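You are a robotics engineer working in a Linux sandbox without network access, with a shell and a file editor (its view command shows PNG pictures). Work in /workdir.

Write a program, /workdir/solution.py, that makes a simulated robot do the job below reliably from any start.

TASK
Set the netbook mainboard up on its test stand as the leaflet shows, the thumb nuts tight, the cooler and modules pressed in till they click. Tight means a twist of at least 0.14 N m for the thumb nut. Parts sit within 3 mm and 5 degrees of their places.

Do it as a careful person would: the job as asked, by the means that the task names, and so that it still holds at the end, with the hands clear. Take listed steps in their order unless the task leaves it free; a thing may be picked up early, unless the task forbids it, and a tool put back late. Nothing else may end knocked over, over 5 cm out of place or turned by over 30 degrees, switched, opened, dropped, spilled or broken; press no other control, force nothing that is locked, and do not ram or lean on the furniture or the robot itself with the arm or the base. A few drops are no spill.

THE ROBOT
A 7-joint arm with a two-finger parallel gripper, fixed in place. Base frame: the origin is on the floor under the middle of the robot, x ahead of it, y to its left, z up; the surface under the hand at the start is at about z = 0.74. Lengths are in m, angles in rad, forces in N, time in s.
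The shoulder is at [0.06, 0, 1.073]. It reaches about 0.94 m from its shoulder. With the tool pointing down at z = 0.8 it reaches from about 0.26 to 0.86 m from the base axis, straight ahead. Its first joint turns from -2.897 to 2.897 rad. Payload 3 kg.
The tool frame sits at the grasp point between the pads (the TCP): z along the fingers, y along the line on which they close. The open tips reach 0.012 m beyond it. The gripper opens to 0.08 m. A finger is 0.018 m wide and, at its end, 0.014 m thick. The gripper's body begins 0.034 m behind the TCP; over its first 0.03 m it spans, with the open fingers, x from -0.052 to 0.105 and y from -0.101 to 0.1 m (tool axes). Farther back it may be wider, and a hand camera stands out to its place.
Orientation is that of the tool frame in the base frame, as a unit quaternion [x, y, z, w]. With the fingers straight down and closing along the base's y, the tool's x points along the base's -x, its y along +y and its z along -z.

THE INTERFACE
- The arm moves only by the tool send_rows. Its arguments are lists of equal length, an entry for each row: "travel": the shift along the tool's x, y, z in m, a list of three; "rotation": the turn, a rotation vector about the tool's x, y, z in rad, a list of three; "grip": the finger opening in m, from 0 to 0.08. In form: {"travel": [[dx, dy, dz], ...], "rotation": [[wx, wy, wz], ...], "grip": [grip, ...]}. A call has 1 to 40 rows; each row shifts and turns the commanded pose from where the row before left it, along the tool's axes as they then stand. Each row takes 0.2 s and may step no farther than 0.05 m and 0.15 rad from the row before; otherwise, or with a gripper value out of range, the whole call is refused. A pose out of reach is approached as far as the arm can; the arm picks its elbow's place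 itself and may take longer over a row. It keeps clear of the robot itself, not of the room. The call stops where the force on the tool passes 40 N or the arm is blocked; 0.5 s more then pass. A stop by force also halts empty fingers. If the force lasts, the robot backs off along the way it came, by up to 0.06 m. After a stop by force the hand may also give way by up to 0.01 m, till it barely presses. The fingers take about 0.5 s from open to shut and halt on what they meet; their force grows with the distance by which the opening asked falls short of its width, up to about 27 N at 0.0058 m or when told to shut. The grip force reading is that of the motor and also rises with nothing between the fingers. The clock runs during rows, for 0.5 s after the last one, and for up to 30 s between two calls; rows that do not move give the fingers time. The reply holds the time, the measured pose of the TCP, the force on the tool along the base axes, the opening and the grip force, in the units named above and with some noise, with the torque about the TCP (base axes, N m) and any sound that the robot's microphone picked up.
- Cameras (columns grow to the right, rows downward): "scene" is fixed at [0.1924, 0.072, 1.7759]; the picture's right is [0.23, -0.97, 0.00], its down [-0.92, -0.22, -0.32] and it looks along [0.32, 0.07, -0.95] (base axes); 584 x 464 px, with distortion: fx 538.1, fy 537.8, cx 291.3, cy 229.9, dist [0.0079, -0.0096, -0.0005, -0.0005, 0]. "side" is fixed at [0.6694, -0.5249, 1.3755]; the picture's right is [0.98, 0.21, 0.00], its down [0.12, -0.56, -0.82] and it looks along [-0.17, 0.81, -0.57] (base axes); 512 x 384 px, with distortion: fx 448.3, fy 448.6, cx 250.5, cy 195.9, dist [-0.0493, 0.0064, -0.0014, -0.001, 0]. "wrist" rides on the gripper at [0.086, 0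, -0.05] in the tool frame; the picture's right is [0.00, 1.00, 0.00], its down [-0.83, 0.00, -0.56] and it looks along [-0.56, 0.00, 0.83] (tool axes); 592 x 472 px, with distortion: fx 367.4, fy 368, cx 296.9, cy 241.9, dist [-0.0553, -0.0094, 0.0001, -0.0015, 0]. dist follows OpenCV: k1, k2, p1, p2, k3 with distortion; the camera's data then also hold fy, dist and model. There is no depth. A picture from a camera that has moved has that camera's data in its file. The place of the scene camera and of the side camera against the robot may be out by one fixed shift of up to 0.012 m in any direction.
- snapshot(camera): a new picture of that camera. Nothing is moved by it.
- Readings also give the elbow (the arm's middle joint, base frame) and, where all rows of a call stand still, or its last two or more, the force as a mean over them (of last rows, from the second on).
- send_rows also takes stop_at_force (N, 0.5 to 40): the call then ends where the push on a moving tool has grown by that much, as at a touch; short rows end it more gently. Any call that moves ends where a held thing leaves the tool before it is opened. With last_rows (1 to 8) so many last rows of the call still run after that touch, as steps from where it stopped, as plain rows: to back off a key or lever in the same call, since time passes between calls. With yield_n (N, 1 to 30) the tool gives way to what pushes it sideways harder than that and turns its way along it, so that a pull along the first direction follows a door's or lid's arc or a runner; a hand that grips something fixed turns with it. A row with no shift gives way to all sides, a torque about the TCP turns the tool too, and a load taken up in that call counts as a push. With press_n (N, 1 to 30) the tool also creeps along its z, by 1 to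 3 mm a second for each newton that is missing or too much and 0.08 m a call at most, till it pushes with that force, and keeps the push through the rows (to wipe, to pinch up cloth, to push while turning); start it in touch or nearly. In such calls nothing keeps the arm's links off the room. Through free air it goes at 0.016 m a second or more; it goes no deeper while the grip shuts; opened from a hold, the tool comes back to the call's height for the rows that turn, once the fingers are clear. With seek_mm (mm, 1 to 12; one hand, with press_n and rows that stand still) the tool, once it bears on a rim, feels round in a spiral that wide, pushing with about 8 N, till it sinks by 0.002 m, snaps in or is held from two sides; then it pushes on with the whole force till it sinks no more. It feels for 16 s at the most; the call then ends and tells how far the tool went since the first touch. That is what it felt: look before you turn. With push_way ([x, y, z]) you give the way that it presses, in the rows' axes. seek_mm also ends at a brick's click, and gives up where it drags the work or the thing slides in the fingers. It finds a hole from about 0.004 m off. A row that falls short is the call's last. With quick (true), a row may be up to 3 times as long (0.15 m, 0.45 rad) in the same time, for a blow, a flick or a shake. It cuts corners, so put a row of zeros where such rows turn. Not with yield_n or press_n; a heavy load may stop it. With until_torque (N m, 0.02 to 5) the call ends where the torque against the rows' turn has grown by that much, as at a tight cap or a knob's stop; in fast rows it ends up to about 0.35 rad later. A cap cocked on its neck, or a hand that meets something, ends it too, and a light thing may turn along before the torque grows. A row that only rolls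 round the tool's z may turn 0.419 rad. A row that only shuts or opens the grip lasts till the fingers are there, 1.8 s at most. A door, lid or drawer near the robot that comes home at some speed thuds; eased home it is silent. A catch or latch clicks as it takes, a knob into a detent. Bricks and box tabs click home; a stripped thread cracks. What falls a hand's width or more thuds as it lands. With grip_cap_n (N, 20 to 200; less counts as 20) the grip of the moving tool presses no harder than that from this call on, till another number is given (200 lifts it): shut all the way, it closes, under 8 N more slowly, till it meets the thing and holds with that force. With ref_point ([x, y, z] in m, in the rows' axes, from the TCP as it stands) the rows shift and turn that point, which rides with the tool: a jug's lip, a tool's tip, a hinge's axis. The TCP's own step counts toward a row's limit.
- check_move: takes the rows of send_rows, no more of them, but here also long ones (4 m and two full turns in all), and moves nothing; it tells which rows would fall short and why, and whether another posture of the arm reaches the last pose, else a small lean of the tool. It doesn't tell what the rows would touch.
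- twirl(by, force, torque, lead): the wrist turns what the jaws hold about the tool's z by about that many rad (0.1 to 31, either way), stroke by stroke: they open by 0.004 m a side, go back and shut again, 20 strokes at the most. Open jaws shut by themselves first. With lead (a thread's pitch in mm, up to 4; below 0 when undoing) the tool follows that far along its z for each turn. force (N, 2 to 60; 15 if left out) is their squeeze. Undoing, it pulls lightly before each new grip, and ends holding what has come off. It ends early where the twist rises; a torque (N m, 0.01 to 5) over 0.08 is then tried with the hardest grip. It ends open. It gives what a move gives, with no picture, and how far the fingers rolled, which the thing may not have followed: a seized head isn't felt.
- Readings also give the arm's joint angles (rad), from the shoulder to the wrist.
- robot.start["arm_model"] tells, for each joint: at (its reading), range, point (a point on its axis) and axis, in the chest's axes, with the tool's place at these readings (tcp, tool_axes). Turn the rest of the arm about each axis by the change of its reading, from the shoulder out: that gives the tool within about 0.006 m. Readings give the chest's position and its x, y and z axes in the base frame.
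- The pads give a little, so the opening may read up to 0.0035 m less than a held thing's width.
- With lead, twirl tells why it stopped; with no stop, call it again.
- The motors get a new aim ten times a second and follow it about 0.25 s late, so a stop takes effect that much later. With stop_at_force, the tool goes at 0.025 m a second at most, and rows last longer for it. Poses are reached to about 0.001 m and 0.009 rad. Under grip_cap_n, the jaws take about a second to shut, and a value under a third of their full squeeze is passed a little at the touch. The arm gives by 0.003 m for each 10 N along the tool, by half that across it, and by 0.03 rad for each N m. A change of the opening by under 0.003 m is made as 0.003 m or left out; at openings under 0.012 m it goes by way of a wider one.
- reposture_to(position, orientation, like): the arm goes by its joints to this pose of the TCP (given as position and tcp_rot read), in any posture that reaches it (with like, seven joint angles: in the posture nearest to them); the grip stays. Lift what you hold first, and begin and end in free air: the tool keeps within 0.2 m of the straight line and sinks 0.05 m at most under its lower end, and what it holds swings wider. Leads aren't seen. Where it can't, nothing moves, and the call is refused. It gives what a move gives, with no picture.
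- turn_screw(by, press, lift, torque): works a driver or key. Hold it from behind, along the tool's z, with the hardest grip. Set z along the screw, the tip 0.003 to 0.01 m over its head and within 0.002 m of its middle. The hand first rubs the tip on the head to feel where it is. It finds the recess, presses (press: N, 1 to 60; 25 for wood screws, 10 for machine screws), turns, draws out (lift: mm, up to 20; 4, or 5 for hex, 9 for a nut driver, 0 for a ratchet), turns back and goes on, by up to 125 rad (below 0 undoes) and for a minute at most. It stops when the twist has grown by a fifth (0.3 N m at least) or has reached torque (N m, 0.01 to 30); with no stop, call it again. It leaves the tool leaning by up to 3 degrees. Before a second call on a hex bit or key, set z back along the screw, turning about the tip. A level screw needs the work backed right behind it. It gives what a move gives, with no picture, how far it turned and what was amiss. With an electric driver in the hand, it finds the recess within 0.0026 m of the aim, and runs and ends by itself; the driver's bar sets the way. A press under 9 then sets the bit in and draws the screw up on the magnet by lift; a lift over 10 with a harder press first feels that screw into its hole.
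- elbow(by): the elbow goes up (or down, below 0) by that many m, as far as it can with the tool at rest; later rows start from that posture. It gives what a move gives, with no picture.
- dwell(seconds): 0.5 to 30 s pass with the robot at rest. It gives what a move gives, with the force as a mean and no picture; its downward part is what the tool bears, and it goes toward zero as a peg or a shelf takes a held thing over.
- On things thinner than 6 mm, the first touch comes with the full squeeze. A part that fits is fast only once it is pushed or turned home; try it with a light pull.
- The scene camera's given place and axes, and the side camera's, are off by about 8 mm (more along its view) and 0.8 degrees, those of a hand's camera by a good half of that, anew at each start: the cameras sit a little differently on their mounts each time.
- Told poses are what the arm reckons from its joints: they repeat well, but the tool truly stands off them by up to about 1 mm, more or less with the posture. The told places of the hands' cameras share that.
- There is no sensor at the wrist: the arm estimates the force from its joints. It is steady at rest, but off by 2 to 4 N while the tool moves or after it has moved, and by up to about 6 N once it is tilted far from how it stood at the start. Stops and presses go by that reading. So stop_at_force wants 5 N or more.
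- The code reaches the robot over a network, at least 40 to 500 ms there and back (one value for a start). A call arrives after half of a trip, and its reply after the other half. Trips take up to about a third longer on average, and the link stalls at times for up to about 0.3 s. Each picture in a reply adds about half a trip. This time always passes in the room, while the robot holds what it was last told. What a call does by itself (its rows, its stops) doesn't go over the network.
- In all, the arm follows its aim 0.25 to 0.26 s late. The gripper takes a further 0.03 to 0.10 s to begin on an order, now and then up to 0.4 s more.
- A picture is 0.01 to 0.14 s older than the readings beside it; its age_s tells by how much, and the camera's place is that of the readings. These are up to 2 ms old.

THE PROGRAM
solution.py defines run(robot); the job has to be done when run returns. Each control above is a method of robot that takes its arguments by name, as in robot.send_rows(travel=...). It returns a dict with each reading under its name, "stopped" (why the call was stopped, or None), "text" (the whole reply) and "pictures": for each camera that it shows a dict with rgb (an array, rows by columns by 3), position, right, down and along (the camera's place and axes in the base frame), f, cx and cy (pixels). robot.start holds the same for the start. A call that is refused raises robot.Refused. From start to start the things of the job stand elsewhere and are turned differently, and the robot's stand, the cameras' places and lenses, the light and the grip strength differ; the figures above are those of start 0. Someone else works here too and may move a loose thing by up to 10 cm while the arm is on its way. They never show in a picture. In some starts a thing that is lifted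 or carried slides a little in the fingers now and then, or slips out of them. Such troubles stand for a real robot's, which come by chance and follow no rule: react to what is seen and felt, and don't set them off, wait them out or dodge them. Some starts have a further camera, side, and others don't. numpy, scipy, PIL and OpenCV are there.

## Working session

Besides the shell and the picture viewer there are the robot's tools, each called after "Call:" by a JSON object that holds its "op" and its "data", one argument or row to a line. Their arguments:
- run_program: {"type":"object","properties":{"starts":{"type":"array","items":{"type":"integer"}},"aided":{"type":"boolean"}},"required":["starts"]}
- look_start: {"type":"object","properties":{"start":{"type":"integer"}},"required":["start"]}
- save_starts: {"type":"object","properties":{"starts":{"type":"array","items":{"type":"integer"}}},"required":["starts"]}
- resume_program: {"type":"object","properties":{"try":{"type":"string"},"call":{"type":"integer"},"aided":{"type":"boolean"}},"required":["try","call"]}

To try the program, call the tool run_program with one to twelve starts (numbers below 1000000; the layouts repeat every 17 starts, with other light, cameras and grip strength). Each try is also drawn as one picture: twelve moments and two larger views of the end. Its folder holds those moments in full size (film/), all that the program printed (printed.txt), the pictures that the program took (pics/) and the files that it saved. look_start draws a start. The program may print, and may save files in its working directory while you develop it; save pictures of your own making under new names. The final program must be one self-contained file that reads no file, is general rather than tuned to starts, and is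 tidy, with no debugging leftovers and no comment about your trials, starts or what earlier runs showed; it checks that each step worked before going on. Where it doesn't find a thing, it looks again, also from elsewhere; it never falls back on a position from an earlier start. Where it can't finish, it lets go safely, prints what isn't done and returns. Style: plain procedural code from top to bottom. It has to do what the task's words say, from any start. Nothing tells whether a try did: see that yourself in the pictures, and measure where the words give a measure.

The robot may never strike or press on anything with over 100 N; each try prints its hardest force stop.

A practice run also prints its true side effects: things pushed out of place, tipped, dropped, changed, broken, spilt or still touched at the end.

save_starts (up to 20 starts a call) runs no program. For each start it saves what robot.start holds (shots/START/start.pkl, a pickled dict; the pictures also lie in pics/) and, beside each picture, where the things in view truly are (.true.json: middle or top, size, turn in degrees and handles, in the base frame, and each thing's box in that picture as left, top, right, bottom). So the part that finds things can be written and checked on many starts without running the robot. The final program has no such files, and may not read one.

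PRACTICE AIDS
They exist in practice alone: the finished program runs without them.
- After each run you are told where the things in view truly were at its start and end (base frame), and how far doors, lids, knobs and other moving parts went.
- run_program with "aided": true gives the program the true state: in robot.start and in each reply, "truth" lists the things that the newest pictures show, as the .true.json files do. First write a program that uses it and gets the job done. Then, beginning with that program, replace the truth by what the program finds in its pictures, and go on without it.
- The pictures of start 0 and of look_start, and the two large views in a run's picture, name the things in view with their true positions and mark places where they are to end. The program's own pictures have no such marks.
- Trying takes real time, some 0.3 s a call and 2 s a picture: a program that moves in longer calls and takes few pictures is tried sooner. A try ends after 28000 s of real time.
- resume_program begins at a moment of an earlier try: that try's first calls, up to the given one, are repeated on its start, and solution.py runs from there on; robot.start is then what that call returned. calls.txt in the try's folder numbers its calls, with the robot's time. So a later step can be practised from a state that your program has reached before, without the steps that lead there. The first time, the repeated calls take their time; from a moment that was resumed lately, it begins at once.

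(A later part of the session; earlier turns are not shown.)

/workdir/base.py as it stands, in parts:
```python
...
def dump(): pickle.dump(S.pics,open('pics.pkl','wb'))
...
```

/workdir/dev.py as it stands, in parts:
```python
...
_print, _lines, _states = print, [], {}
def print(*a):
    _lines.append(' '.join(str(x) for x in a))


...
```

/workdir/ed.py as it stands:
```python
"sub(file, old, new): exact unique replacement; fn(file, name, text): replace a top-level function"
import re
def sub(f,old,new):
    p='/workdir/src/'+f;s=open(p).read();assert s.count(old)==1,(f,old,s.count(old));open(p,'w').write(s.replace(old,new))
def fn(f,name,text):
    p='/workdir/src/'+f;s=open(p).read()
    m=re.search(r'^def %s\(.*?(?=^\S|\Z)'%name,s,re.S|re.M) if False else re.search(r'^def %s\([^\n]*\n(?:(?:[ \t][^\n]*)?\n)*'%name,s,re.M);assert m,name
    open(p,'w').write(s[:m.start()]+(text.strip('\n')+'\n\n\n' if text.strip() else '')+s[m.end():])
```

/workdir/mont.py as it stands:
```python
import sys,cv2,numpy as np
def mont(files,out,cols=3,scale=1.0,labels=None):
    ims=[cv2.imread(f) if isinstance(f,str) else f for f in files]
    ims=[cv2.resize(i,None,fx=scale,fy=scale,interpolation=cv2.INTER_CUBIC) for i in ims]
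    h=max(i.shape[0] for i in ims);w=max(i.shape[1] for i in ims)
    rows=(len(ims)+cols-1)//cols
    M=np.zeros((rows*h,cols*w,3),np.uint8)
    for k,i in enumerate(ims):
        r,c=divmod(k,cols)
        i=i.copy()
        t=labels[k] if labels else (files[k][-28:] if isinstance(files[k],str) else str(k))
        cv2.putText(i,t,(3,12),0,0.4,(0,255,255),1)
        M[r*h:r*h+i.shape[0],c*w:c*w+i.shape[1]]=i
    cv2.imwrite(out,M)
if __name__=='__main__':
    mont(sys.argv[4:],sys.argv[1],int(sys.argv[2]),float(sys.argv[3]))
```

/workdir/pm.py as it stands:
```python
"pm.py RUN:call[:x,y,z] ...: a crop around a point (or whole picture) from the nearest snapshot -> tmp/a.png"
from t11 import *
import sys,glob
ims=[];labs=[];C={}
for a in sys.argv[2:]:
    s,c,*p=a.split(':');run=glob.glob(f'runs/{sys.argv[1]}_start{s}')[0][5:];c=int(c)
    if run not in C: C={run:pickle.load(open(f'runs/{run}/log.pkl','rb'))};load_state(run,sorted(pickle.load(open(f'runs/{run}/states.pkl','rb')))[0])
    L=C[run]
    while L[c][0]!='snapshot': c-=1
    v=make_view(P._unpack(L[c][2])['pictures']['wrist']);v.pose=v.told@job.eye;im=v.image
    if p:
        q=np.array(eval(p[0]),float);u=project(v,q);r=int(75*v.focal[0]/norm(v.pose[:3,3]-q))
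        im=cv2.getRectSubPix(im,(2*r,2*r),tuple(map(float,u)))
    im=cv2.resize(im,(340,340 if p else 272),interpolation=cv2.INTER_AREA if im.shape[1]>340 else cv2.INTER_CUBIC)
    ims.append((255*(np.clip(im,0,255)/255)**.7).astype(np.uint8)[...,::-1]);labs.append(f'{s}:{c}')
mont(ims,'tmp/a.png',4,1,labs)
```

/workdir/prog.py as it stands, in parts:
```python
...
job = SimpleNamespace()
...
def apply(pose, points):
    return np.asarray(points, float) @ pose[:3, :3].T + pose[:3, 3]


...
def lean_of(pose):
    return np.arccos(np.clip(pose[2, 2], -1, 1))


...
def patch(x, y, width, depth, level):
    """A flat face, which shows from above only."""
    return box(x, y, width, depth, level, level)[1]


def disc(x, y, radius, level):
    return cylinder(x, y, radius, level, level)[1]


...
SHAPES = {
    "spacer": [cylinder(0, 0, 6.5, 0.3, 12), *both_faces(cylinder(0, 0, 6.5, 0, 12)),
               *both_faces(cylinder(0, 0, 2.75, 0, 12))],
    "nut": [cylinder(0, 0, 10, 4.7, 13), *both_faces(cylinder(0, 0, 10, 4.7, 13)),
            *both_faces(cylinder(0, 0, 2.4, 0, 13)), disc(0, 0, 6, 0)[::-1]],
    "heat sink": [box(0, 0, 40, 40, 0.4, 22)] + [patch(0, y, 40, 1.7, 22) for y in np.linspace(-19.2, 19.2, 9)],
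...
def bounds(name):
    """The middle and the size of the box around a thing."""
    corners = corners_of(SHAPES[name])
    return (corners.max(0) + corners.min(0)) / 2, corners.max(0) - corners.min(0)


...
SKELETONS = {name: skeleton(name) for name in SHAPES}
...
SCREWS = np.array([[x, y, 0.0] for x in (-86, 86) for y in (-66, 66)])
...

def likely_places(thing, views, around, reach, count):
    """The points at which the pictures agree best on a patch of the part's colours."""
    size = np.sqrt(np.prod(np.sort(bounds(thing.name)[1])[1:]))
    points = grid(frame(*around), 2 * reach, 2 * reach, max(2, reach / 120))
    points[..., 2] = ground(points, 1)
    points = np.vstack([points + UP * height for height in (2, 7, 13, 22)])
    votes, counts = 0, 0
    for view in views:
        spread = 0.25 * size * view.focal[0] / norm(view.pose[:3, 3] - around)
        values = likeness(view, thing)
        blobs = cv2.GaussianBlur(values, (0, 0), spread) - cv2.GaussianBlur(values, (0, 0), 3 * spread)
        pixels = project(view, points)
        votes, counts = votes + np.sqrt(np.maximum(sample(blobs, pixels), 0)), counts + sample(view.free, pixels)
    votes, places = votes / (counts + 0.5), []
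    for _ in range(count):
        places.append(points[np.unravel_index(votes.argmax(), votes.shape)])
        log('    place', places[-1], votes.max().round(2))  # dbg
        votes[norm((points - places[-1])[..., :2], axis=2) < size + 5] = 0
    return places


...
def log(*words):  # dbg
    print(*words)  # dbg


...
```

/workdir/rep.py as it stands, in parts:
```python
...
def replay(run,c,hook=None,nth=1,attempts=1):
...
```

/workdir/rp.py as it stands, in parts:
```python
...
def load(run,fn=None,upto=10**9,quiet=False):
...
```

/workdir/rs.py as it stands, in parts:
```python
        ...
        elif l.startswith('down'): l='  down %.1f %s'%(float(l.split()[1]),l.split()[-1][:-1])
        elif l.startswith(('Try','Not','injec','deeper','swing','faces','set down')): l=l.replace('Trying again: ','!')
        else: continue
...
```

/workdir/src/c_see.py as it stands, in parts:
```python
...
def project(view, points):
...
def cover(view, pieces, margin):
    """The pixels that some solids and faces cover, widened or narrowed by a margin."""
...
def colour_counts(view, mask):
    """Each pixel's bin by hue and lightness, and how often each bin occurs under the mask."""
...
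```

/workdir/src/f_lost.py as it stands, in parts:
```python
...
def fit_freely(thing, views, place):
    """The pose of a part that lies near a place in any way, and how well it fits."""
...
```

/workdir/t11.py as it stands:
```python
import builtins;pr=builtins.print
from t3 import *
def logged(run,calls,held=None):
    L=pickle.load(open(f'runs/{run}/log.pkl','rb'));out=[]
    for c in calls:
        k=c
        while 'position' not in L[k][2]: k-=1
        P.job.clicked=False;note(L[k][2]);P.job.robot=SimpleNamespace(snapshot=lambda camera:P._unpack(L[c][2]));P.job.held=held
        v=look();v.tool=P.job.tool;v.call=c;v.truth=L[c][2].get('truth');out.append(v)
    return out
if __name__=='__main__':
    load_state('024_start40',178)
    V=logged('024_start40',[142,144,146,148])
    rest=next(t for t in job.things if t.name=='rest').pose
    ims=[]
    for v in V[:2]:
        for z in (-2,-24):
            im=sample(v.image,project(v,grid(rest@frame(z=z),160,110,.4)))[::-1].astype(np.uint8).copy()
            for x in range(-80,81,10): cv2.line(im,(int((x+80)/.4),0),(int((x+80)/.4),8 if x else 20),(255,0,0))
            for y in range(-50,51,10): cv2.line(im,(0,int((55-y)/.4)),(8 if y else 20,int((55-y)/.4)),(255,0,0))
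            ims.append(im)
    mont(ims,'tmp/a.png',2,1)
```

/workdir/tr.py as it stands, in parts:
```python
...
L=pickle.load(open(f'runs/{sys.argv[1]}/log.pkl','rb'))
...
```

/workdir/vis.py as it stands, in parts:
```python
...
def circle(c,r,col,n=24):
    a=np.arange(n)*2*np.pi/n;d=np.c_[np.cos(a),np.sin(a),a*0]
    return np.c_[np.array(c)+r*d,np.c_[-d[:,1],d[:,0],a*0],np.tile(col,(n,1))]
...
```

```bash
cd /workdir && for s in 86:1081 90:691 89:782 91:875 94:1210 97:1192 85:693; do echo == $s; grep -E "injected|rescue|  fit|down|gap|^Try|^Not|at call" runs/032_start${s%:*}/out.txt | awk -v c=${s#*:} '{if(!p){for(i=1;i<=NF;i++) if($i=="call"||$1=="injected"){n=($1=="injected")?$NF:$(i+1); if(n+0>=c) p=1}}} p' | sed -e 's/ sil.*//' -e 's/Trying again: /!/' -e 's/  */ /g' | cut -c1-130 | head -11; done
```

```text
== 86:1081
 injected drop fault display 1081
!the fault display slipped out of the fingers.
 at call 1081 [574.7 201.7 807.9]
 fit [584.5 156.6 741.6] lean 91 fit 0.36
 rescue lean 91 hand [-0. -0. 0. 2.2] [-6. 0. 10.] [0. 0. 1.] 44.0 value -1.80 call 1104
!the hand was blocked on its way to the fault display.
 fit [584.2 156.4 741.3] lean 92 fit 0.35
 rescue lean 92 hand [-0.2 0.2 0. 0.7] [-8. -0. 9.7] [-1. 0. 0.] 27 value -1.28 call 1126
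!the hand was blocked on its way to the fault display.
 fit [584.3 156.2 743.2] lean 91 fit 0.29
 rescue lean 91 hand [-0. 0. 0. 0.7] [-6. -0. 9.4] [1. 0. 0.] 27 value -0.59 call 1150
== 90:691
 injected drop memory module 691
!the memory module slipped out of the fingers.
 at call 691 [628.6 267.6 818.3]
 fit [640.6 211.6 750. ] lean 102 fit 0.56
 rescue lean 102 hand [-0. 0. 0. -0.2] [-8. 0. 10.4] [-0. -0. -1.] 35.0 value -2.54 call 710
 down 19.696090273686195 [-0.8, 3.6, 2.0]
!the fingers missed the memory module.
 fit [640.9 210.6 750.1] lean 108 fit 0.57
 rescue lean 108 hand [-0. 0. 0. -0.2] [-8. 0. 10.2] [-0. -0. -1.] 35.0 value -2.59 call 737
 down 19.49609027368615 [-1.3, 2.2, 2.4]
!the fingers missed the memory module.
== 89:782
 rescue lean 90 hand [ 0.1 -0.1 0. 0. ] [ 8. -0. 11.7] [-0. -0. -1.] 39.0 value -2.33 call 811
 down 34.701091232633075 [0.5, 0.6, 1.0]
!the fingers missed the fault display.
 fit [446.2 445.9 753.6] lean 124 fit 0.46
!there is no room to grasp the fault display.
 fit [445.7 445.9 753.4] lean 128 fit 0.42
!there is no room to grasp the fault display.
 fit [446.4 446.1 754.1] lean 123 fit 0.50
!there is no room to grasp the fault display.
Not finished (test goes on): the fault display would not go on
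 gap 17.1 16.2 [-1.6 -0. 0.4]
== 91:875
 rescue lean 113 hand [-0. 0. 0. 0.2] [ 0. -0. 7.6] [-1. 0. 0.] 77.6 value -0.75 call 901
 down 39.67167702569543 [-0.1, 1.0, 2.7]
!the fingers missed the memory module.
 fit [541.6 443.3 774.4] lean 137 fit 0.45
!there is no room to grasp the memory module.
 fit [541.4 442.1 775.4] lean 147 fit 0.35
!there is no room to grasp the memory module.
 fit [541.2 442.2 775.9] lean 147 fit 0.33
!there is no room to grasp the memory module.
Not finished (test goes on): the memory module would not go on
!there is no room to grasp the memory module.
== 94:1210
 at call 1235 [551.1 391.6 785.4]
 fit [556.6 385.5 778.4] lean 25 fit 0.29
!there is no room to grasp the clock battery.
 fit [557.6 383.8 785.8] lean 169 fit 0.30
!there is no room to grasp the clock battery.
 fit [555.9 386.2 779.1] lean 40 fit 0.31
!there is no room to grasp the clock battery.
 fit [557.6 384.5 778. ] lean 5 fit 0.27
!there is no room to grasp the clock battery.
Not finished (test goes on): the clock battery would not go on
== 97:1192
 injected drop clock battery 1192
!the clock battery slipped out of the fingers.
 at call 1192 [695.9 286.8 849.4]
 fit [722.2 239.6 750.5] lean 69 fit 0.41
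!there is no room to grasp the clock battery.
 fit [722.1 239.5 751.1] lean 69 fit 0.40
!there is no room to grasp the clock battery.
 fit [722.3 239.5 750.6] lean 69 fit 0.41
!there is no room to grasp the clock battery.
 fit [722.2 239.8 750.3] lean 69 fit 0.42
!there is no room to grasp the clock battery.
== 85:693
 rescue lean 148 hand [-0. 0. 0. 0.1] [ 2. -0. 9.1] [-1. 0. 0.] 72.6 value -0.91 call 717
 down 19.87693742547549 [-0.3, 1.0, 0.7]
!the fingers missed the memory module.
 fit [500.8 385. 761.6] lean 152 fit 0.33
 rescue lean 152 hand [-0. 0. 0. 0.1] [2. 0. 4.5] [-1. 0. 0.] 77.6 value -1.19 call 742
 down 20.176937425475558 [1.3, 0.2, -1.0]
!the fingers missed the memory module.
 fit [489.2 397.1 759.1] lean 29 fit 0.31
 rescue lean 29 hand [ 0.1 -0.1 0. 0. ] [6. 0. 3.] [1. 0. 0.] 72.6 value -0.52 call 771
 down 27.476937425475626 [1.5, 0.4, 2.2]
!the fingers missed the memory module.
```

```bash
cd /workdir && python3 pm.py 032 86:1103:584,157,745 86:1097:584,157,745 90:709:641,211,750 90:705:641,211,750 89:830:446,446,753 89:826:446,446,753 91:925:541,443,775 91:921:541,443,775 94:1256:557,385,778 94:1252:557,385,778 97:1214:722,239,750 97:1210:722,239,750
```

```text
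(no output)
```

View /workdir/tmp/a.png

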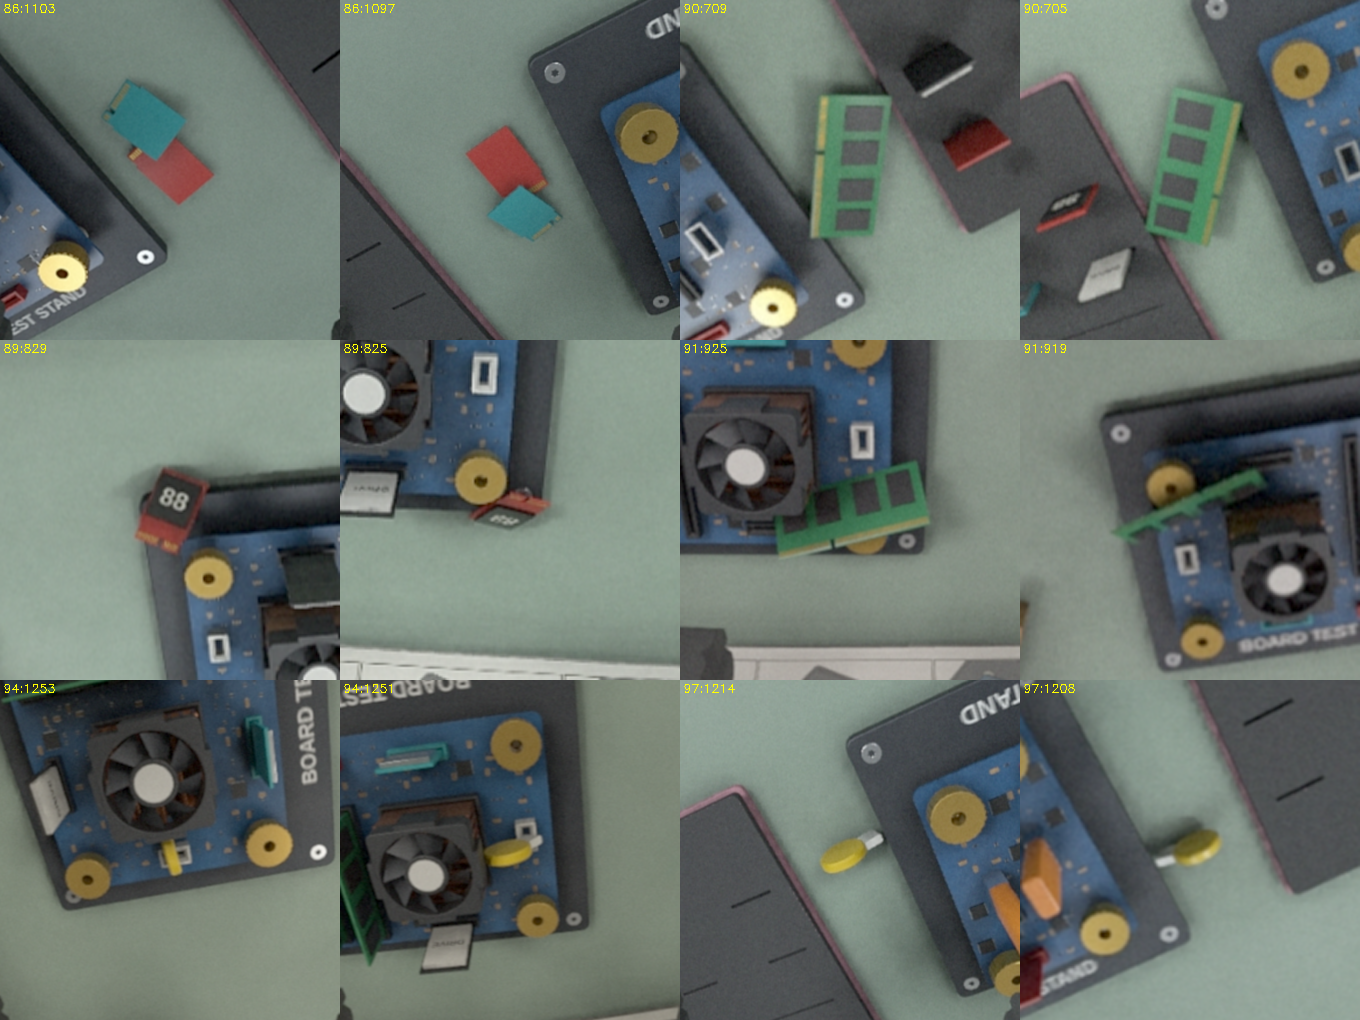

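```bash
cd /workdir
cp -r src src_old10; cat t11.py tr.py; cat t3.py | head -30; cat > t34.py <<'E'
"collect first-stage searches: tmp/finds/*.pkl = (state, thing, views, around, reach, count, truth)"
from rep import *
import glob,os,sys,zlib
os.makedirs('tmp/finds',exist_ok=True)
for d in sorted(glob.glob('runs/032_*')+glob.glob('runs/031_*')):
    run=d[5:];S=pickle.load(open(d+'/states.pkl','rb'));L=pickle.load(open(d+'/log.pkl','rb'));seen=[]
    for c in sorted(S):
        st=pickle.loads(zlib.decompress(S[c]))
        if st['missing'] is None: continue
        m=st['missing'];n=c+1;calls=[]
        while n<len(L) and len(calls)<8 and n<c+40:
            if L[n][0]=='snapshot': calls.append(n)
            n+=1
        tr=[t for k in calls[:4] for t in L[k][2].get('truth',[]) if t['name'].startswith(m.name) or m.name in t['name']]
        if not tr: print(run,c,m.name,'no truth');continue
        tr=min(tr,key=lambda t:norm(1000*np.array(t['middle'])-m.pose[:3,3]))
        q=1000*np.array(tr['middle'])
        if any(nm==m.name and norm(q-p)<3 for nm,p in seen): continue
        seen.append((m.name,q))
        pickle.dump((run,c,calls,q),open(f'tmp/finds/{run}_{c}.pkl','wb'));print(run,c,m.name,q.round(),calls)
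E
python3 t34.py 2>&1 | tail -70
```

```text
import builtins;pr=builtins.print
from t3 import *
def logged(run,calls,held=None):
    L=pickle.load(open(f'runs/{run}/log.pkl','rb'));out=[]
    for c in calls:
        k=c
        while 'position' not in L[k][2]: k-=1
        P.job.clicked=False;note(L[k][2]);P.job.robot=SimpleNamespace(snapshot=lambda camera:P._unpack(L[c][2]));P.job.held=held
        v=look();v.tool=P.job.tool;v.call=c;v.truth=L[c][2].get('truth');out.append(v)
    return out
if __name__=='__main__':
    load_state('024_start40',178)
    V=logged('024_start40',[142,144,146,148])
    rest=next(t for t in job.things if t.name=='rest').pose
    ims=[]
    for v in V[:2]:
        for z in (-2,-24):
            im=sample(v.image,project(v,grid(rest@frame(z=z),160,110,.4)))[::-1].astype(np.uint8).copy()
            for x in range(-80,81,10): cv2.line(im,(int((x+80)/.4),0),(int((x+80)/.4),8 if x else 20),(255,0,0))
            for y in range(-50,51,10): cv2.line(im,(0,int((55-y)/.4)),(8 if y else 20,int((55-y)/.4)),(255,0,0))
            ims.append(im)
    mont(ims,'tmp/a.png',2,1)
"tr.py RUN name calls: truth of a thing at these calls, with the tool"
import pickle,sys,numpy as np
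L=pickle.load(open(f'runs/{sys.argv[1]}/log.pkl','rb'))
for c in map(int,sys.argv[3].split(',')):
    print(c,L[c][0],L[c][2].get('position'),[(t['centre'],t['yaw'],t['tilt'],t['foot_top_z']) for t in L[c][2].get('truth',[]) if sys.argv[2] in t['name']])
import pickle,numpy as np,cv2
from devprog import *
import devprog as P
from mont import mont
H0=offset(pickle.load(open('ba1.pkl','rb'))[0]*[1e3,1e3,1e3,1,1,1])
def old(run):
    out=[]
    for p,pos,R in pickle.load(open(f'runs/{run}/pics.pkl','rb')):
        v=make_view(p);v.pose=v.told@H0;v.tool=np.eye(4);v.tool[:3,:3]=R;v.tool[:3,3]=pos*1e3;out.append(v)
    return out
def overlay(v,shape,pose,sc=3,pad=14,gam=.6,sp=3):
    pts,n,px,cl=nearest_edges(v,shape,pose,1.5)
    uv=project(v,apply(pose,pts))
    if not len(uv): return np.zeros((9,9,3),np.uint8)
    a=np.maximum(uv.min(0)-pad,0).astype(int);b=(uv.max(0)+pad).astype(int)
    im=(255*(v.image[a[1]:b[1],a[0]:b[0],::-1]/255)**gam).astype(np.uint8)
    if sc>20: sc=sc/max(im.shape[:2])
    im=cv2.resize(im,None,fx=sc,fy=sc,interpolation=cv2.INTER_CUBIC)
    for q,c in zip((uv-a+.5)*sc-.5,cl): cv2.circle(im,tuple(int(round(t*8)) for t in q),7,(0,255,0) if c>.3 else (0,0,255),-1,cv2.LINE_AA,3)
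    return im
def fitdims(views,fn,x,n=4):
    "fn(x)->(shape,[pose per view])"
    x=np.array(x,float)
    for it in range(n):
        sh,ps=fn(x);D=[]
        for vi,(v,p) in enumerate(zip(views,ps)):
            for k,c in enumerate(sh):
                pts,nn,px,cl=nearest_edges(v,[c],p,2.5 if it==0 else 1.5);c=c.reshape(-1,3)
                if len(pts):
                    # barycentric on nearest hull side
Traceback (most recent call last):
  File "/workdir/t34.py", line 16, in <module>
    tr=min(tr,key=lambda t:norm(1000*np.array(t['middle'])-m.pose[:3,3]))
  File "/workdir/t34.py", line 16, in <lambda>
    tr=min(tr,key=lambda t:norm(1000*np.array(t['middle'])-m.pose[:3,3]))
                                              ~^^^^^^^^^^
KeyError: 'middle'
```

```bash
cd /workdir && sed -i "s/\['middle'\]/['centre']/g" t34.py && python3 t34.py 2>&1 | sed 's/\[[0-9, ]*\]$//' | tail -70
```

```text
(no output)
```

```bash
cd /workdir && python3 t34.py 2>&1 | cut -c1-80 | tail -70; ls tmp/finds | wc -l
```

```text
40
```

```bash
cd /workdir && cat > t35.py <<'E'
"rank of the true place among the candidates of the first search"
from rep import *
import glob,sys
def cases():
    for f in sorted(glob.glob('tmp/finds/*.pkl')):
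        run,c,calls,q=pickle.load(open(f,'rb'))
        got=replay(run,c,'likely_places')
        if got: yield run,c,q,got
if __name__=='__main__':
  for run,c,q,(thing,views,around,reach,count) in cases():
    P._lines.clear()
    pl=P.likely_places(thing,views,around,reach,4)
    v=[l.split()[-1] for l in P._lines]
    d=[norm((p-q)[:2]) for p in pl]
    pr(run[:3]+run[-3:],c,thing.name[:6],'off %3.0f'%norm((q-around)[:2]),'z %.0f'%q[2],' '.join(('*%s*' if x<20 else '%s')%a for a,x in zip(v,d)))
E
time python3 t35.py
```

```text
031t69 56 spacer off  23 z 754 *0.55* 0.35 0.35 0.35
031t70 787 heat s off  39 z 751 *0.68* 0.25 0.18 0.08
031t74 549 nut off  82 z 750 *0.66* 0.08 0.06 0.05
031t78 580 heat s off   1 z 751 *0.55* 0.12 0.09 0.04
031t79 144 board off  21 z 767 *0.52* 0.15 0.0 0.0
031t82 770 memory off  41 z 751 *0.37* 0.3 0.3 0.29
031t82 843 memory off   1 z 779 0.3 0.25 0.25 0.24
031t82 869 memory off  24 z 759 0.32 0.3 0.3 0.29
032t85 637 memory off  37 z 753 *0.42* 0.28 0.26 0.25
032t85 696 memory off   5 z 776 0.39 0.38 0.3 0.24
032t85 955 drive  off  38 z 742 0.31 0.31 0.3 0.29
032t86 1001 radio  off  51 z 942 0.26 0.25 0.22 0.21
032t86 1024 radio  off  51 z 942 0.27 0.25 0.23 0.23
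032t86 735 memory off  37 z 751 *0.35* 0.31 0.31 0.3
032t86 870 radio  off  38 z 751 *0.43* 0.25 0.23 0.23
032t86 968 radio  off  53 z 943 0.27 0.26 0.25 0.24
032t87 772 drive  off  19 z 765 *0.42* 0.31 0.28 0.26
032t88 565 heat s off  36 z 755 *0.59* 0.34 0.07 0.05
032t90 691 memory off  58 z 750 *0.3* 0.27 0.27 0.26
032t90 805 memory off   1 z 745 0.29 0.28 0.28 0.28
032t91 1206 radio  off  47 z 742 *0.53* 0.33 0.32 0.32
032t91 1238 radio  off  23 z 742 *0.54* 0.35 0.35 0.32
032t91 138 board off  23 z 768 *0.58* 0.18 0.0 0.0
032t91 475 nut off  27 z 746 *0.69* 0.17 0.04 0.0
032t91 730 heat s off  39 z 751 *0.64* 0.12 0.09 0.08
032t91 819 memory off  45 z 747 0.35 0.31 0.3 0.3
032t91 878 memory off  11 z 776 0.4 0.34 0.31 0.26
032t91 907 memory off   5 z 773 0.47 0.34 0.31 0.25
032t94 159 nut off  38 z 746 *0.71* 0.07 0.01 0.01
032t94 584 nut off  30 z 768 *0.43* 0.15 0.12 0.08
032t94 857 drive  off  44 z 742 0.38 0.38 *0.33* 0.32
032t94 957 drive  off  41 z 742 *0.4* 0.35 0.33 0.31
032t95 595 heat s off   2 z 751 *0.6* 0.1 0.09 0.02
032t95 663 fan off  43 z 747 *0.54* 0.43 0.4 0.37
032t95 807 radio  off  39 z 742 *0.49* 0.27 0.23 0.22
032t97 1008 radio  off  44 z 742 *0.49* 0.24 0.23 0.22
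032t97 536 nut off  58 z 750 *0.68* 0.12 0.1 0.06
032t97 594 nut off  25 z 746 *0.71* 0.14 0.09 0.09
032t97 790 memory off  40 z 759 *0.49* 0.3 0.26 0.26
032t97 941 drive  off  24 z 766 *0.36* 0.31 0.3 0.3
real	0m32.118s
user	0m28.303s
sys	0m1.423s
```

```bash
cd /workdir && python3 - <<'E'
from ed import *
fn('c_see.py','colour_share','''
def colour_share(view, name, region=1):
    """How much the colour of each pixel speaks for a part, against a region of the picture."""
    bins, scene = colour_counts(view, region)
    part = job.colours[name] / job.colours[name].sum()
    return region * (part / (part + 3 * scene / (scene.sum() + 1) + 1e-5))[bins]
''')
fn('f_lost.py','likeness','''
def likeness(view, thing):
    """How much each pixel speaks for the part, against what it lies on. What is known to stand about is left out."""
    known, bases = [], []
    for other in job.things:
        if other is not thing and other.name != "rest":
            pieces = [SKELETONS["leaflet"]] if other.name == "leaflet" else SHAPES[other.name]
            pieces = [apply(other.pose, piece) for piece in pieces]
            if other.name in ("stand", "board", "rack"):
                bases.append(pieces.pop(0))
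            known += pieces
    bases, unknown = cover(view, bases, 3), view.free * (1 - cover(view, known, 1))
    shares = sum(colour_share(view, thing.name, region) for region in (bases, 1 - bases))
    return (shares * unknown).astype(np.float32)
''')
E
./build && python3 t35.py > tmp/o.txt; grep -v "heat\|nut\|board" tmp/o.txt
cat > t36.py <<'E'
from t35 import *
ims=[]
for a in sys.argv[1:]:
    s,c=a.split(':');f=glob.glob(f'tmp/finds/03?_start{s}_{c}.pkl')[0];run,c,calls,q=pickle.load(open(f,'rb'))
    thing,views,around,reach,count=replay(run,c,'likely_places');pl=P.likely_places(thing,views,around,reach,3)
    v=views[1]
    for im in ((255*(v.image/255)**.7).astype(np.uint8)[...,::-1].copy(),np.dstack([255*P.likeness(v,thing)]*3).astype(np.uint8)):
        cv2.circle(im,tuple(project(v,q).astype(int).tolist()),25,(0,255,0),1)
        for p in pl: cv2.circle(im,tuple(project(v,p).astype(int).tolist()),5,(0,0,255),1)
        ims.append(cv2.resize(im,None,fx=.6,fy=.6,interpolation=cv2.INTER_AREA))
mont(ims,'tmp/a.png',4,1)
E
python3 t36.py 91:819 85:955 94:857 90:691
```

```text
031t69 56 spacer off  23 z 754 *0.68* 0.36 0.35 0.35
031t82 770 memory off  41 z 751 0.39 0.23 0.21 0.18
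031t82 843 memory off   1 z 779 0.22 *0.2* 0.2 0.18
031t82 869 memory off  24 z 759 0.2 0.18 0.18 0.17
032t85 637 memory off  37 z 753 *0.48* 0.19 0.17 0.17
032t85 696 memory off   5 z 776 0.34 0.28 0.18 0.18
032t85 955 drive  off  38 z 742 *0.45* 0.3 0.29 0.23
032t86 1001 radio  off  51 z 942 0.14 0.13 0.12 0.11
032t86 1024 radio  off  51 z 942 0.28 0.27 0.13 0.12
032t86 735 memory off  37 z 751 0.28 0.22 0.2 0.19
032t86 870 radio  off  38 z 751 *0.36* 0.16 0.15 0.15
032t86 968 radio  off  53 z 943 0.26 0.2 0.14 0.14
032t87 772 drive  off  19 z 765 *0.39* 0.22 0.18 0.18
032t90 691 memory off  58 z 750 *0.36* 0.21 0.18 0.17
032t90 805 memory off   1 z 745 *0.37* 0.21 0.21 0.19
032t91 1206 radio  off  47 z 742 *0.54* 0.22 0.21 0.21
032t91 1238 radio  off  23 z 742 *0.53* 0.23 0.23 0.22
032t91 819 memory off  45 z 747 *0.42* 0.21 0.21 0.19
032t91 878 memory off  11 z 776 *0.33* 0.28 0.21 0.2
032t91 907 memory off   5 z 773 0.38 0.3 0.21 0.19
032t94 857 drive  off  44 z 742 *0.54* 0.36 0.35 0.25
032t94 957 drive  off  41 z 742 *0.49* 0.37 0.35 0.28
032t95 663 fan off  43 z 747 *0.6* 0.3 0.29 0.28
032t95 807 radio  off  39 z 742 *0.46* 0.16 0.15 0.14
032t97 1008 radio  off  44 z 742 *0.48* 0.16 0.14 0.13
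032t97 790 memory off  40 z 759 *0.48* 0.25 0.23 0.17
032t97 941 drive  off  24 z 766 0.27 *0.27* 0.22 0.19
```

View /workdir/tmp/a.png

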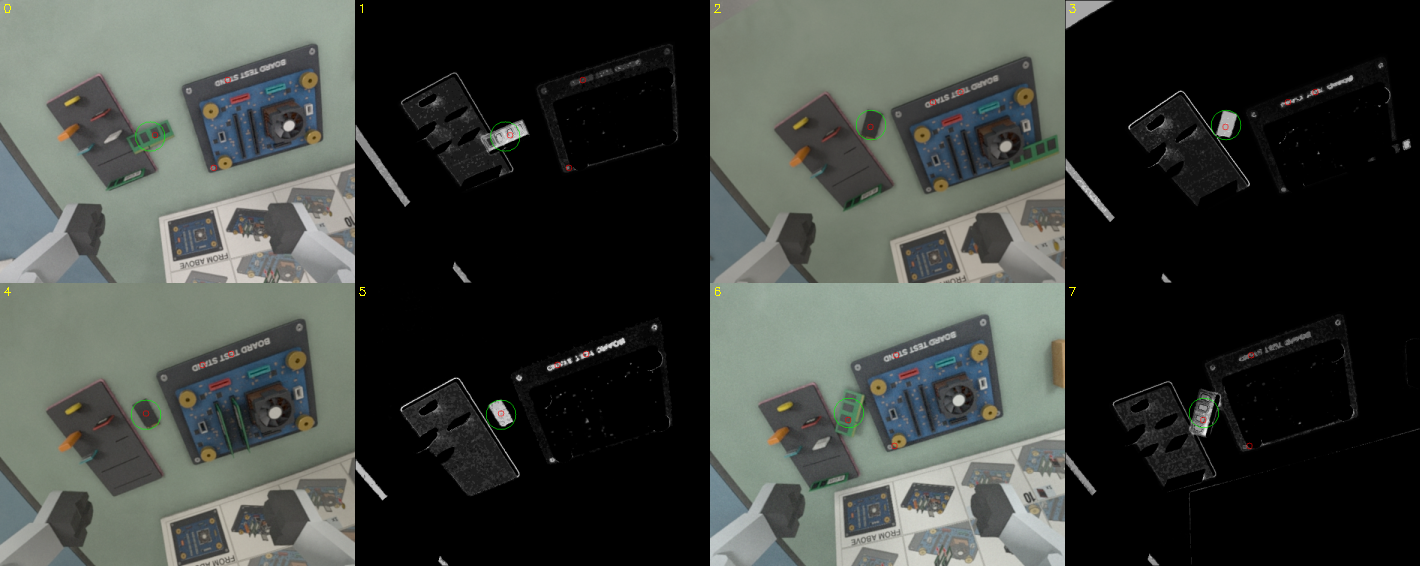

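```bash
cd /workdir && python3 - <<'E'
from ed import *
sub('f_lost.py','known, bases = [], []','known, bases = [apply(job.stand, patch(0, -64, 136, 14, 0))], []')
sub('f_lost.py','cover(view, bases, 3)','cover(view, bases, 5)')
E
./build && python3 t35.py > tmp/o.txt; grep -v "heat\|nut\|board" tmp/o.txt | cut -c1-80 | awk '{print $1,$2,$3,$8,$9,$10}' | paste - - ; python3 t36.py 82:770 86:735 97:941 69:56
```

```text
031t69 56 spacer *0.68* 0.33 0.24	031t82 770 memory 0.35 0.23 0.19
031t82 843 memory *0.2* 0.18 0.17	031t82 869 memory 0.2 0.18 0.18
032t85 637 memory *0.47* 0.18 0.16	032t85 696 memory 0.33 0.28 0.19
032t85 955 drive *0.44* 0.23 0.23	032t86 1001 radio 0.14 0.13 0.12
032t86 1024 radio 0.28 0.27 0.13	032t86 735 memory *0.26* 0.22 0.2
032t86 870 radio *0.34* 0.17 0.16	032t86 968 radio 0.26 0.2 0.14
032t87 772 drive *0.39* 0.22 0.18	032t90 691 memory *0.36* 0.19 0.17
032t90 805 memory *0.36* 0.22 0.19	032t91 1206 radio *0.54* 0.23 0.22
032t91 1238 radio *0.52* 0.23 0.23	032t91 819 memory *0.42* 0.21 0.19
032t91 878 memory *0.33* 0.27 0.2	032t91 907 memory 0.38 0.28 0.2
032t94 857 drive *0.53* 0.25 0.25	032t94 957 drive *0.49* 0.28 0.26
032t95 663 fan *0.6* 0.3 0.29	032t95 807 radio *0.46* 0.17 0.15
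032t97 1008 radio *0.49* 0.16 0.14	032t97 790 memory *0.46* 0.17 0.17
032t97 941 drive 0.28 *0.27* 0.22	
```

View /workdir/tmp/a.png

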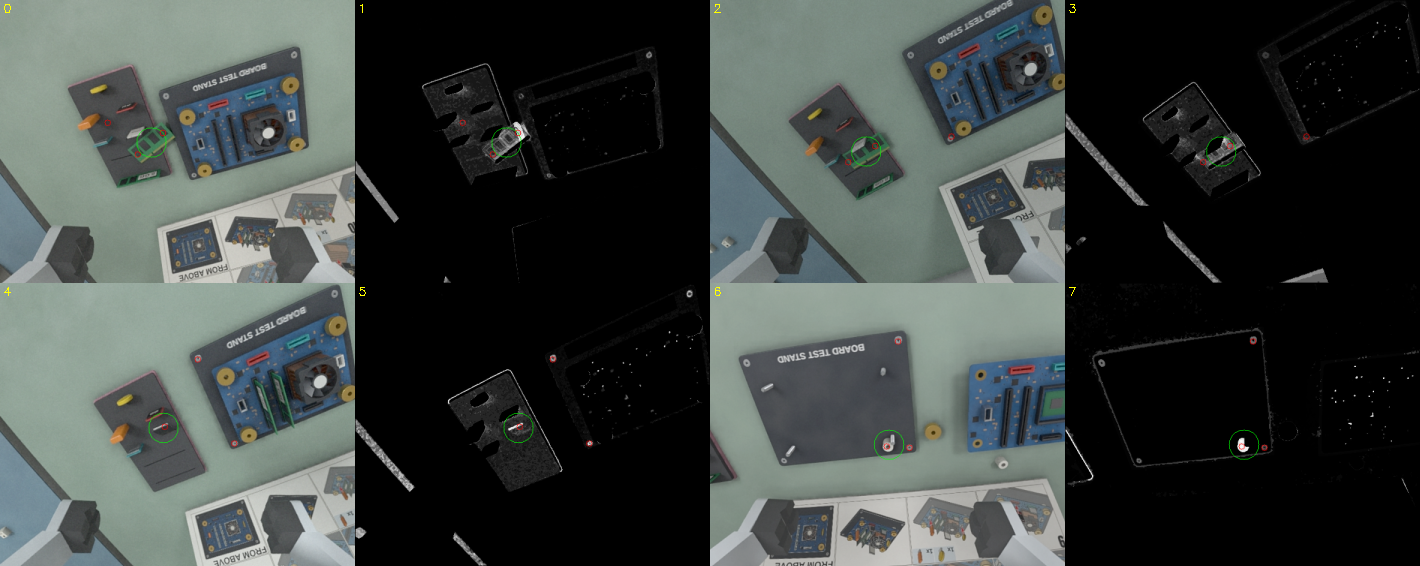

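```bash
cd /workdir && python3 - <<'E'
import pickle
L=pickle.load(open('runs/032_start86/log.pkl','rb'))
for t in L[0][2]['truth']:
    if 'foam' in t['name'] or 'rest' in t['name']: print(t)
E
python3 - <<'E'
from ed import *
sub('f_lost.py','known, bases = [apply(job.stand, patch(0, -64, 136, 14, 0))], []','''markings = [patch(0, -64, 136, 14, 0)] + [disc(x, y, 5, 0) for x, y, _ in SCREWS]
    known, bases = [apply(job.stand, piece) for piece in markings], []''')
E
./build; cat > t37.py <<'E'
"second stage on the logged close views"
from t35 import *
from multiprocessing import Pool
def one(f):
    run,c,calls,q=pickle.load(open(f,'rb'))
    got=replay(run,c,'likely_places',2)
    if not got: return
    thing,views,around,reach,count=got
    # aim point of the logged views
    A=sum(np.eye(3)-np.outer(v.pose[:3,2],v.pose[:3,2]) for v in views);b=sum((np.eye(3)-np.outer(v.pose[:3,2],v.pose[:3,2]))@v.pose[:3,3] for v in views)
    aim=np.linalg.solve(A,b);P._lines.clear()
    pl=P.likely_places(thing,views,aim,16,1)[0];vote=P._lines[-1].split()[-1]
    pose,fit=P.fit_freely(thing,views,pl)[:2];m=apply(pose,bounds(thing.name)[0])
    L=job.robot.L;tr=min([t for t in L[calls[0]][2]['truth']+L[calls[1]][2]['truth'] if thing.name in t['name']],key=lambda t:norm(1000*np.array(t['centre'])-q))
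    pickle.dump(pose,open(f.replace('finds/','fitted_'),'wb'))
    return '%s %d %s aim %.0f vote %s err %.1f lean %.0f/%.0f %s'%(run[-2:],c,thing.name[:6],norm((aim-q)[:2]),vote,norm(m-q),57.3*lean_of(pose),tr['tilt'],P._lines[-1].split('lean')[1][3:60])
if __name__=='__main__':
    cv2.setNumThreads(1)
    with Pool(2) as p:
        for r in p.imap(one,[f for f in sorted(glob.glob('tmp/finds/*.pkl')) if len(sys.argv)<2 or any(a in f for a in sys.argv[1:])]): pr(r,flush=True)
E
time OMP_NUM_THREADS=1 python3 t37.py
```

```text
69 56 spacer aim 3 vote 0.68 err 1.5 lean 0/0 fit 0.64 sil 0.97 [(138, 0), (137, 180), (137, 0), (137, 
70 787 heat s aim 2 vote 0.63 err 1.0 lean 0/0 fit 0.64 sil 0.53 [(1265, 0), (1265, 0), (1264, 0), (1263
74 549 nut aim 3 vote 0.65 err 0.4 lean 88/88  fit 0.42 sil 0.78 [(79, 88), (79, 88), (79, 88), (78, 88
78 580 heat s aim 6 vote 0.53 err 1.0 lean 0/0 fit 0.72 sil 0.63 [(1267, 0), (1266, 0), (1262, 0), (1258
79 144 board aim 15 vote 0.52 err 2.0 lean 11/11  fit 0.55 sil 0.71 [(1136, 11), (732, 11), (561, 1), (365
82 770 memory aim 6 vote 0.38 err 1.2 lean 90/90  fit 0.63 sil 0.35 [(575, 90), (305, 76), (263, 76), (254
82 843 memory aim 123 vote 0.16 err 152.8 lean 88/178  fit 0.32 sil 0.28 [(155, 88), (153, 92), (152, 89), (149
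82 869 memory aim 37 vote 0.15 err 21.2 lean 108/5 8 fit 0.26 sil 0.26 [(172, 108), (152, 86), (145, 73), (1
85 637 memory aim 3 vote 0.46 err 0.7 lean 87/90  fit 0.54 sil 0.42 [(444, 87), (311, 91), (276, 89), (257
85 696 memory aim 29 vote 0.3 err 28.3 lean 152/90 2 fit 0.34 sil 0.33 [(116, 152), (113, 152), (104, 29), (
85 955 drive  aim 82 vote 0.14 err 88.4 lean 88/90  fit 0.13 sil 0.13 [(13, 97), (13, 88), (11, 87), (9, 87)
86 1001 radio  aim 114 vote 0.11 err 226.0 lean 90/82  fit 0.26 sil 0.20 [(70, 92), (70, 92), (70, 90), (69, 90
86 1024 radio  aim 51 vote 0.12 err 200.9 lean 89/81  fit 0.26 sil 0.19 [(67, 89), (66, 89), (65, 90), (65, 90
86 735 memory aim 12 vote 0.26 err 0.8 lean 90/90  fit 0.57 sil 0.30 [(499, 90), (382, 90), (339, 90), (311
86 870 radio  aim 11 vote 0.3 err 1.0 lean 90/90  fit 0.54 sil 0.39 [(164, 90), (164, 90), (136, 89), (135
86 968 radio  aim 107 vote 0.12 err 222.6 lean 91/81  fit 0.23 sil 0.18 [(66, 91), (64, 91), (64, 91), (64, 88
87 772 drive  aim 4 vote 0.37 err 4.2 lean 174/6 4 fit 0.38 sil 0.59 [(81, 174), (81, 173), (81, 6), (75, 
88 565 heat s aim 5 vote 0.54 err 0.6 lean 13/12  fit 0.68 sil 0.54 [(1305, 13), (1297, 13), (934, 1), (89
90 691 memory aim 10 vote 0.31 err 0.9 lean 102/100 2 fit 0.56 sil 0.31 [(456, 102), (456, 102), (350, 101), 
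90 805 memory aim 23 vote 0.35 err 0.9 lean 86/86  fit 0.55 sil 0.37 [(448, 86), (448, 86), (335, 86), (335
91 1206 radio  aim 4 vote 0.37 err 1.4 lean 91/90  fit 0.46 sil 0.52 [(129, 91), (129, 91), (113, 91), (113
91 1238 radio  aim 2 vote 0.37 err 1.3 lean 91/90  fit 0.47 sil 0.59 [(132, 91), (131, 91), (116, 91), (116
91 138 board aim 1 vote 0.55 err 1.0 lean 15/15  fit 0.47 sil 0.63 [(842, 15), (566, 15), (420, 2), (218,
91 475 nut aim 1 vote 0.69 err 1.5 lean 1/0 fit 0.45 sil 0.79 [(109, 1), (108, 1), (107, 1), (106, 1)
91 730 heat s aim 4 vote 0.59 err 0.9 lean 0/0 fit 0.67 sil 0.54 [(1325, 0), (1325, 0), (1322, 0), (1322
91 819 memory aim 29 vote 0.4 err 0.9 lean 92/90  fit 0.53 sil 0.38 [(413, 92), (299, 91), (261, 92), (261
91 878 memory aim 27 vote 0.3 err 1.0 lean 114/115 4 fit 0.55 sil 0.36 [(457, 114), (358, 114), (282, 97), (
91 907 memory aim 26 vote 0.37 err 4.3 lean 154/139 4 fit 0.33 sil 0.41 [(163, 154), (144, 153), (115, 29), (
94 159 nut aim 2 vote 0.69 err 1.5 lean 178/180 8 fit 0.44 sil 0.87 [(145, 178), (145, 178), (143, 178), 
94 584 nut aim 7 vote 0.41 err 1.1 lean 2/0 fit 0.46 sil 0.43 [(126, 2), (125, 2), (124, 2), (124, 1)
94 857 drive  aim 133 vote 0.09 err 134.9 lean 89/90  fit 0.34 sil 0.20 [(76, 89), (72, 88), (71, 89), (70, 87
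94 957 drive  aim 4 vote 0.51 err 0.8 lean 91/90  fit 0.53 sil 0.62 [(173, 91), (173, 91), (165, 91), (165
95 595 heat s aim 3 vote 0.54 err 1.2 lean 1/0 fit 0.77 sil 0.62 [(1606, 1), (1606, 1), (1601, 1), (1601
95 663 fan aim 4 vote 0.65 err 1.1 lean 0/0 fit 0.46 sil 0.60 [(396, 0), (396, 0), (396, 0), (396, 0)
95 807 radio  aim 1 vote 0.31 err 0.6 lean 90/90  fit 0.56 sil 0.49 [(169, 90), (169, 90), (152, 90), (152
97 1008 radio  aim 4 vote 0.38 err 1.7 lean 90/90  fit 0.51 sil 0.49 [(148, 90), (148, 90), (127, 90), (127
97 536 nut aim 3 vote 0.67 err 1.2 lean 89/90  fit 0.34 sil 0.88 [(73, 89), (73, 89), (72, 89), (72, 89
97 594 nut aim 2 vote 0.71 err 1.9 lean 2/0 fit 0.54 sil 0.98 [(141, 2), (140, 2), (140, 2), (140, 2)
97 790 memory aim 1 vote 0.47 err 1.3 lean 91/90  fit 0.58 sil 0.43 [(475, 91), (352, 90), (291, 90), (245
97 941 drive  aim 2 vote 0.25 err 1.4 lean 38/36  fit 0.45 sil 0.40 [(105, 38), (99, 38), (88, 143), (82, 
real	1m45.600s
user	2m57.567s
sys	0m6.101s
```

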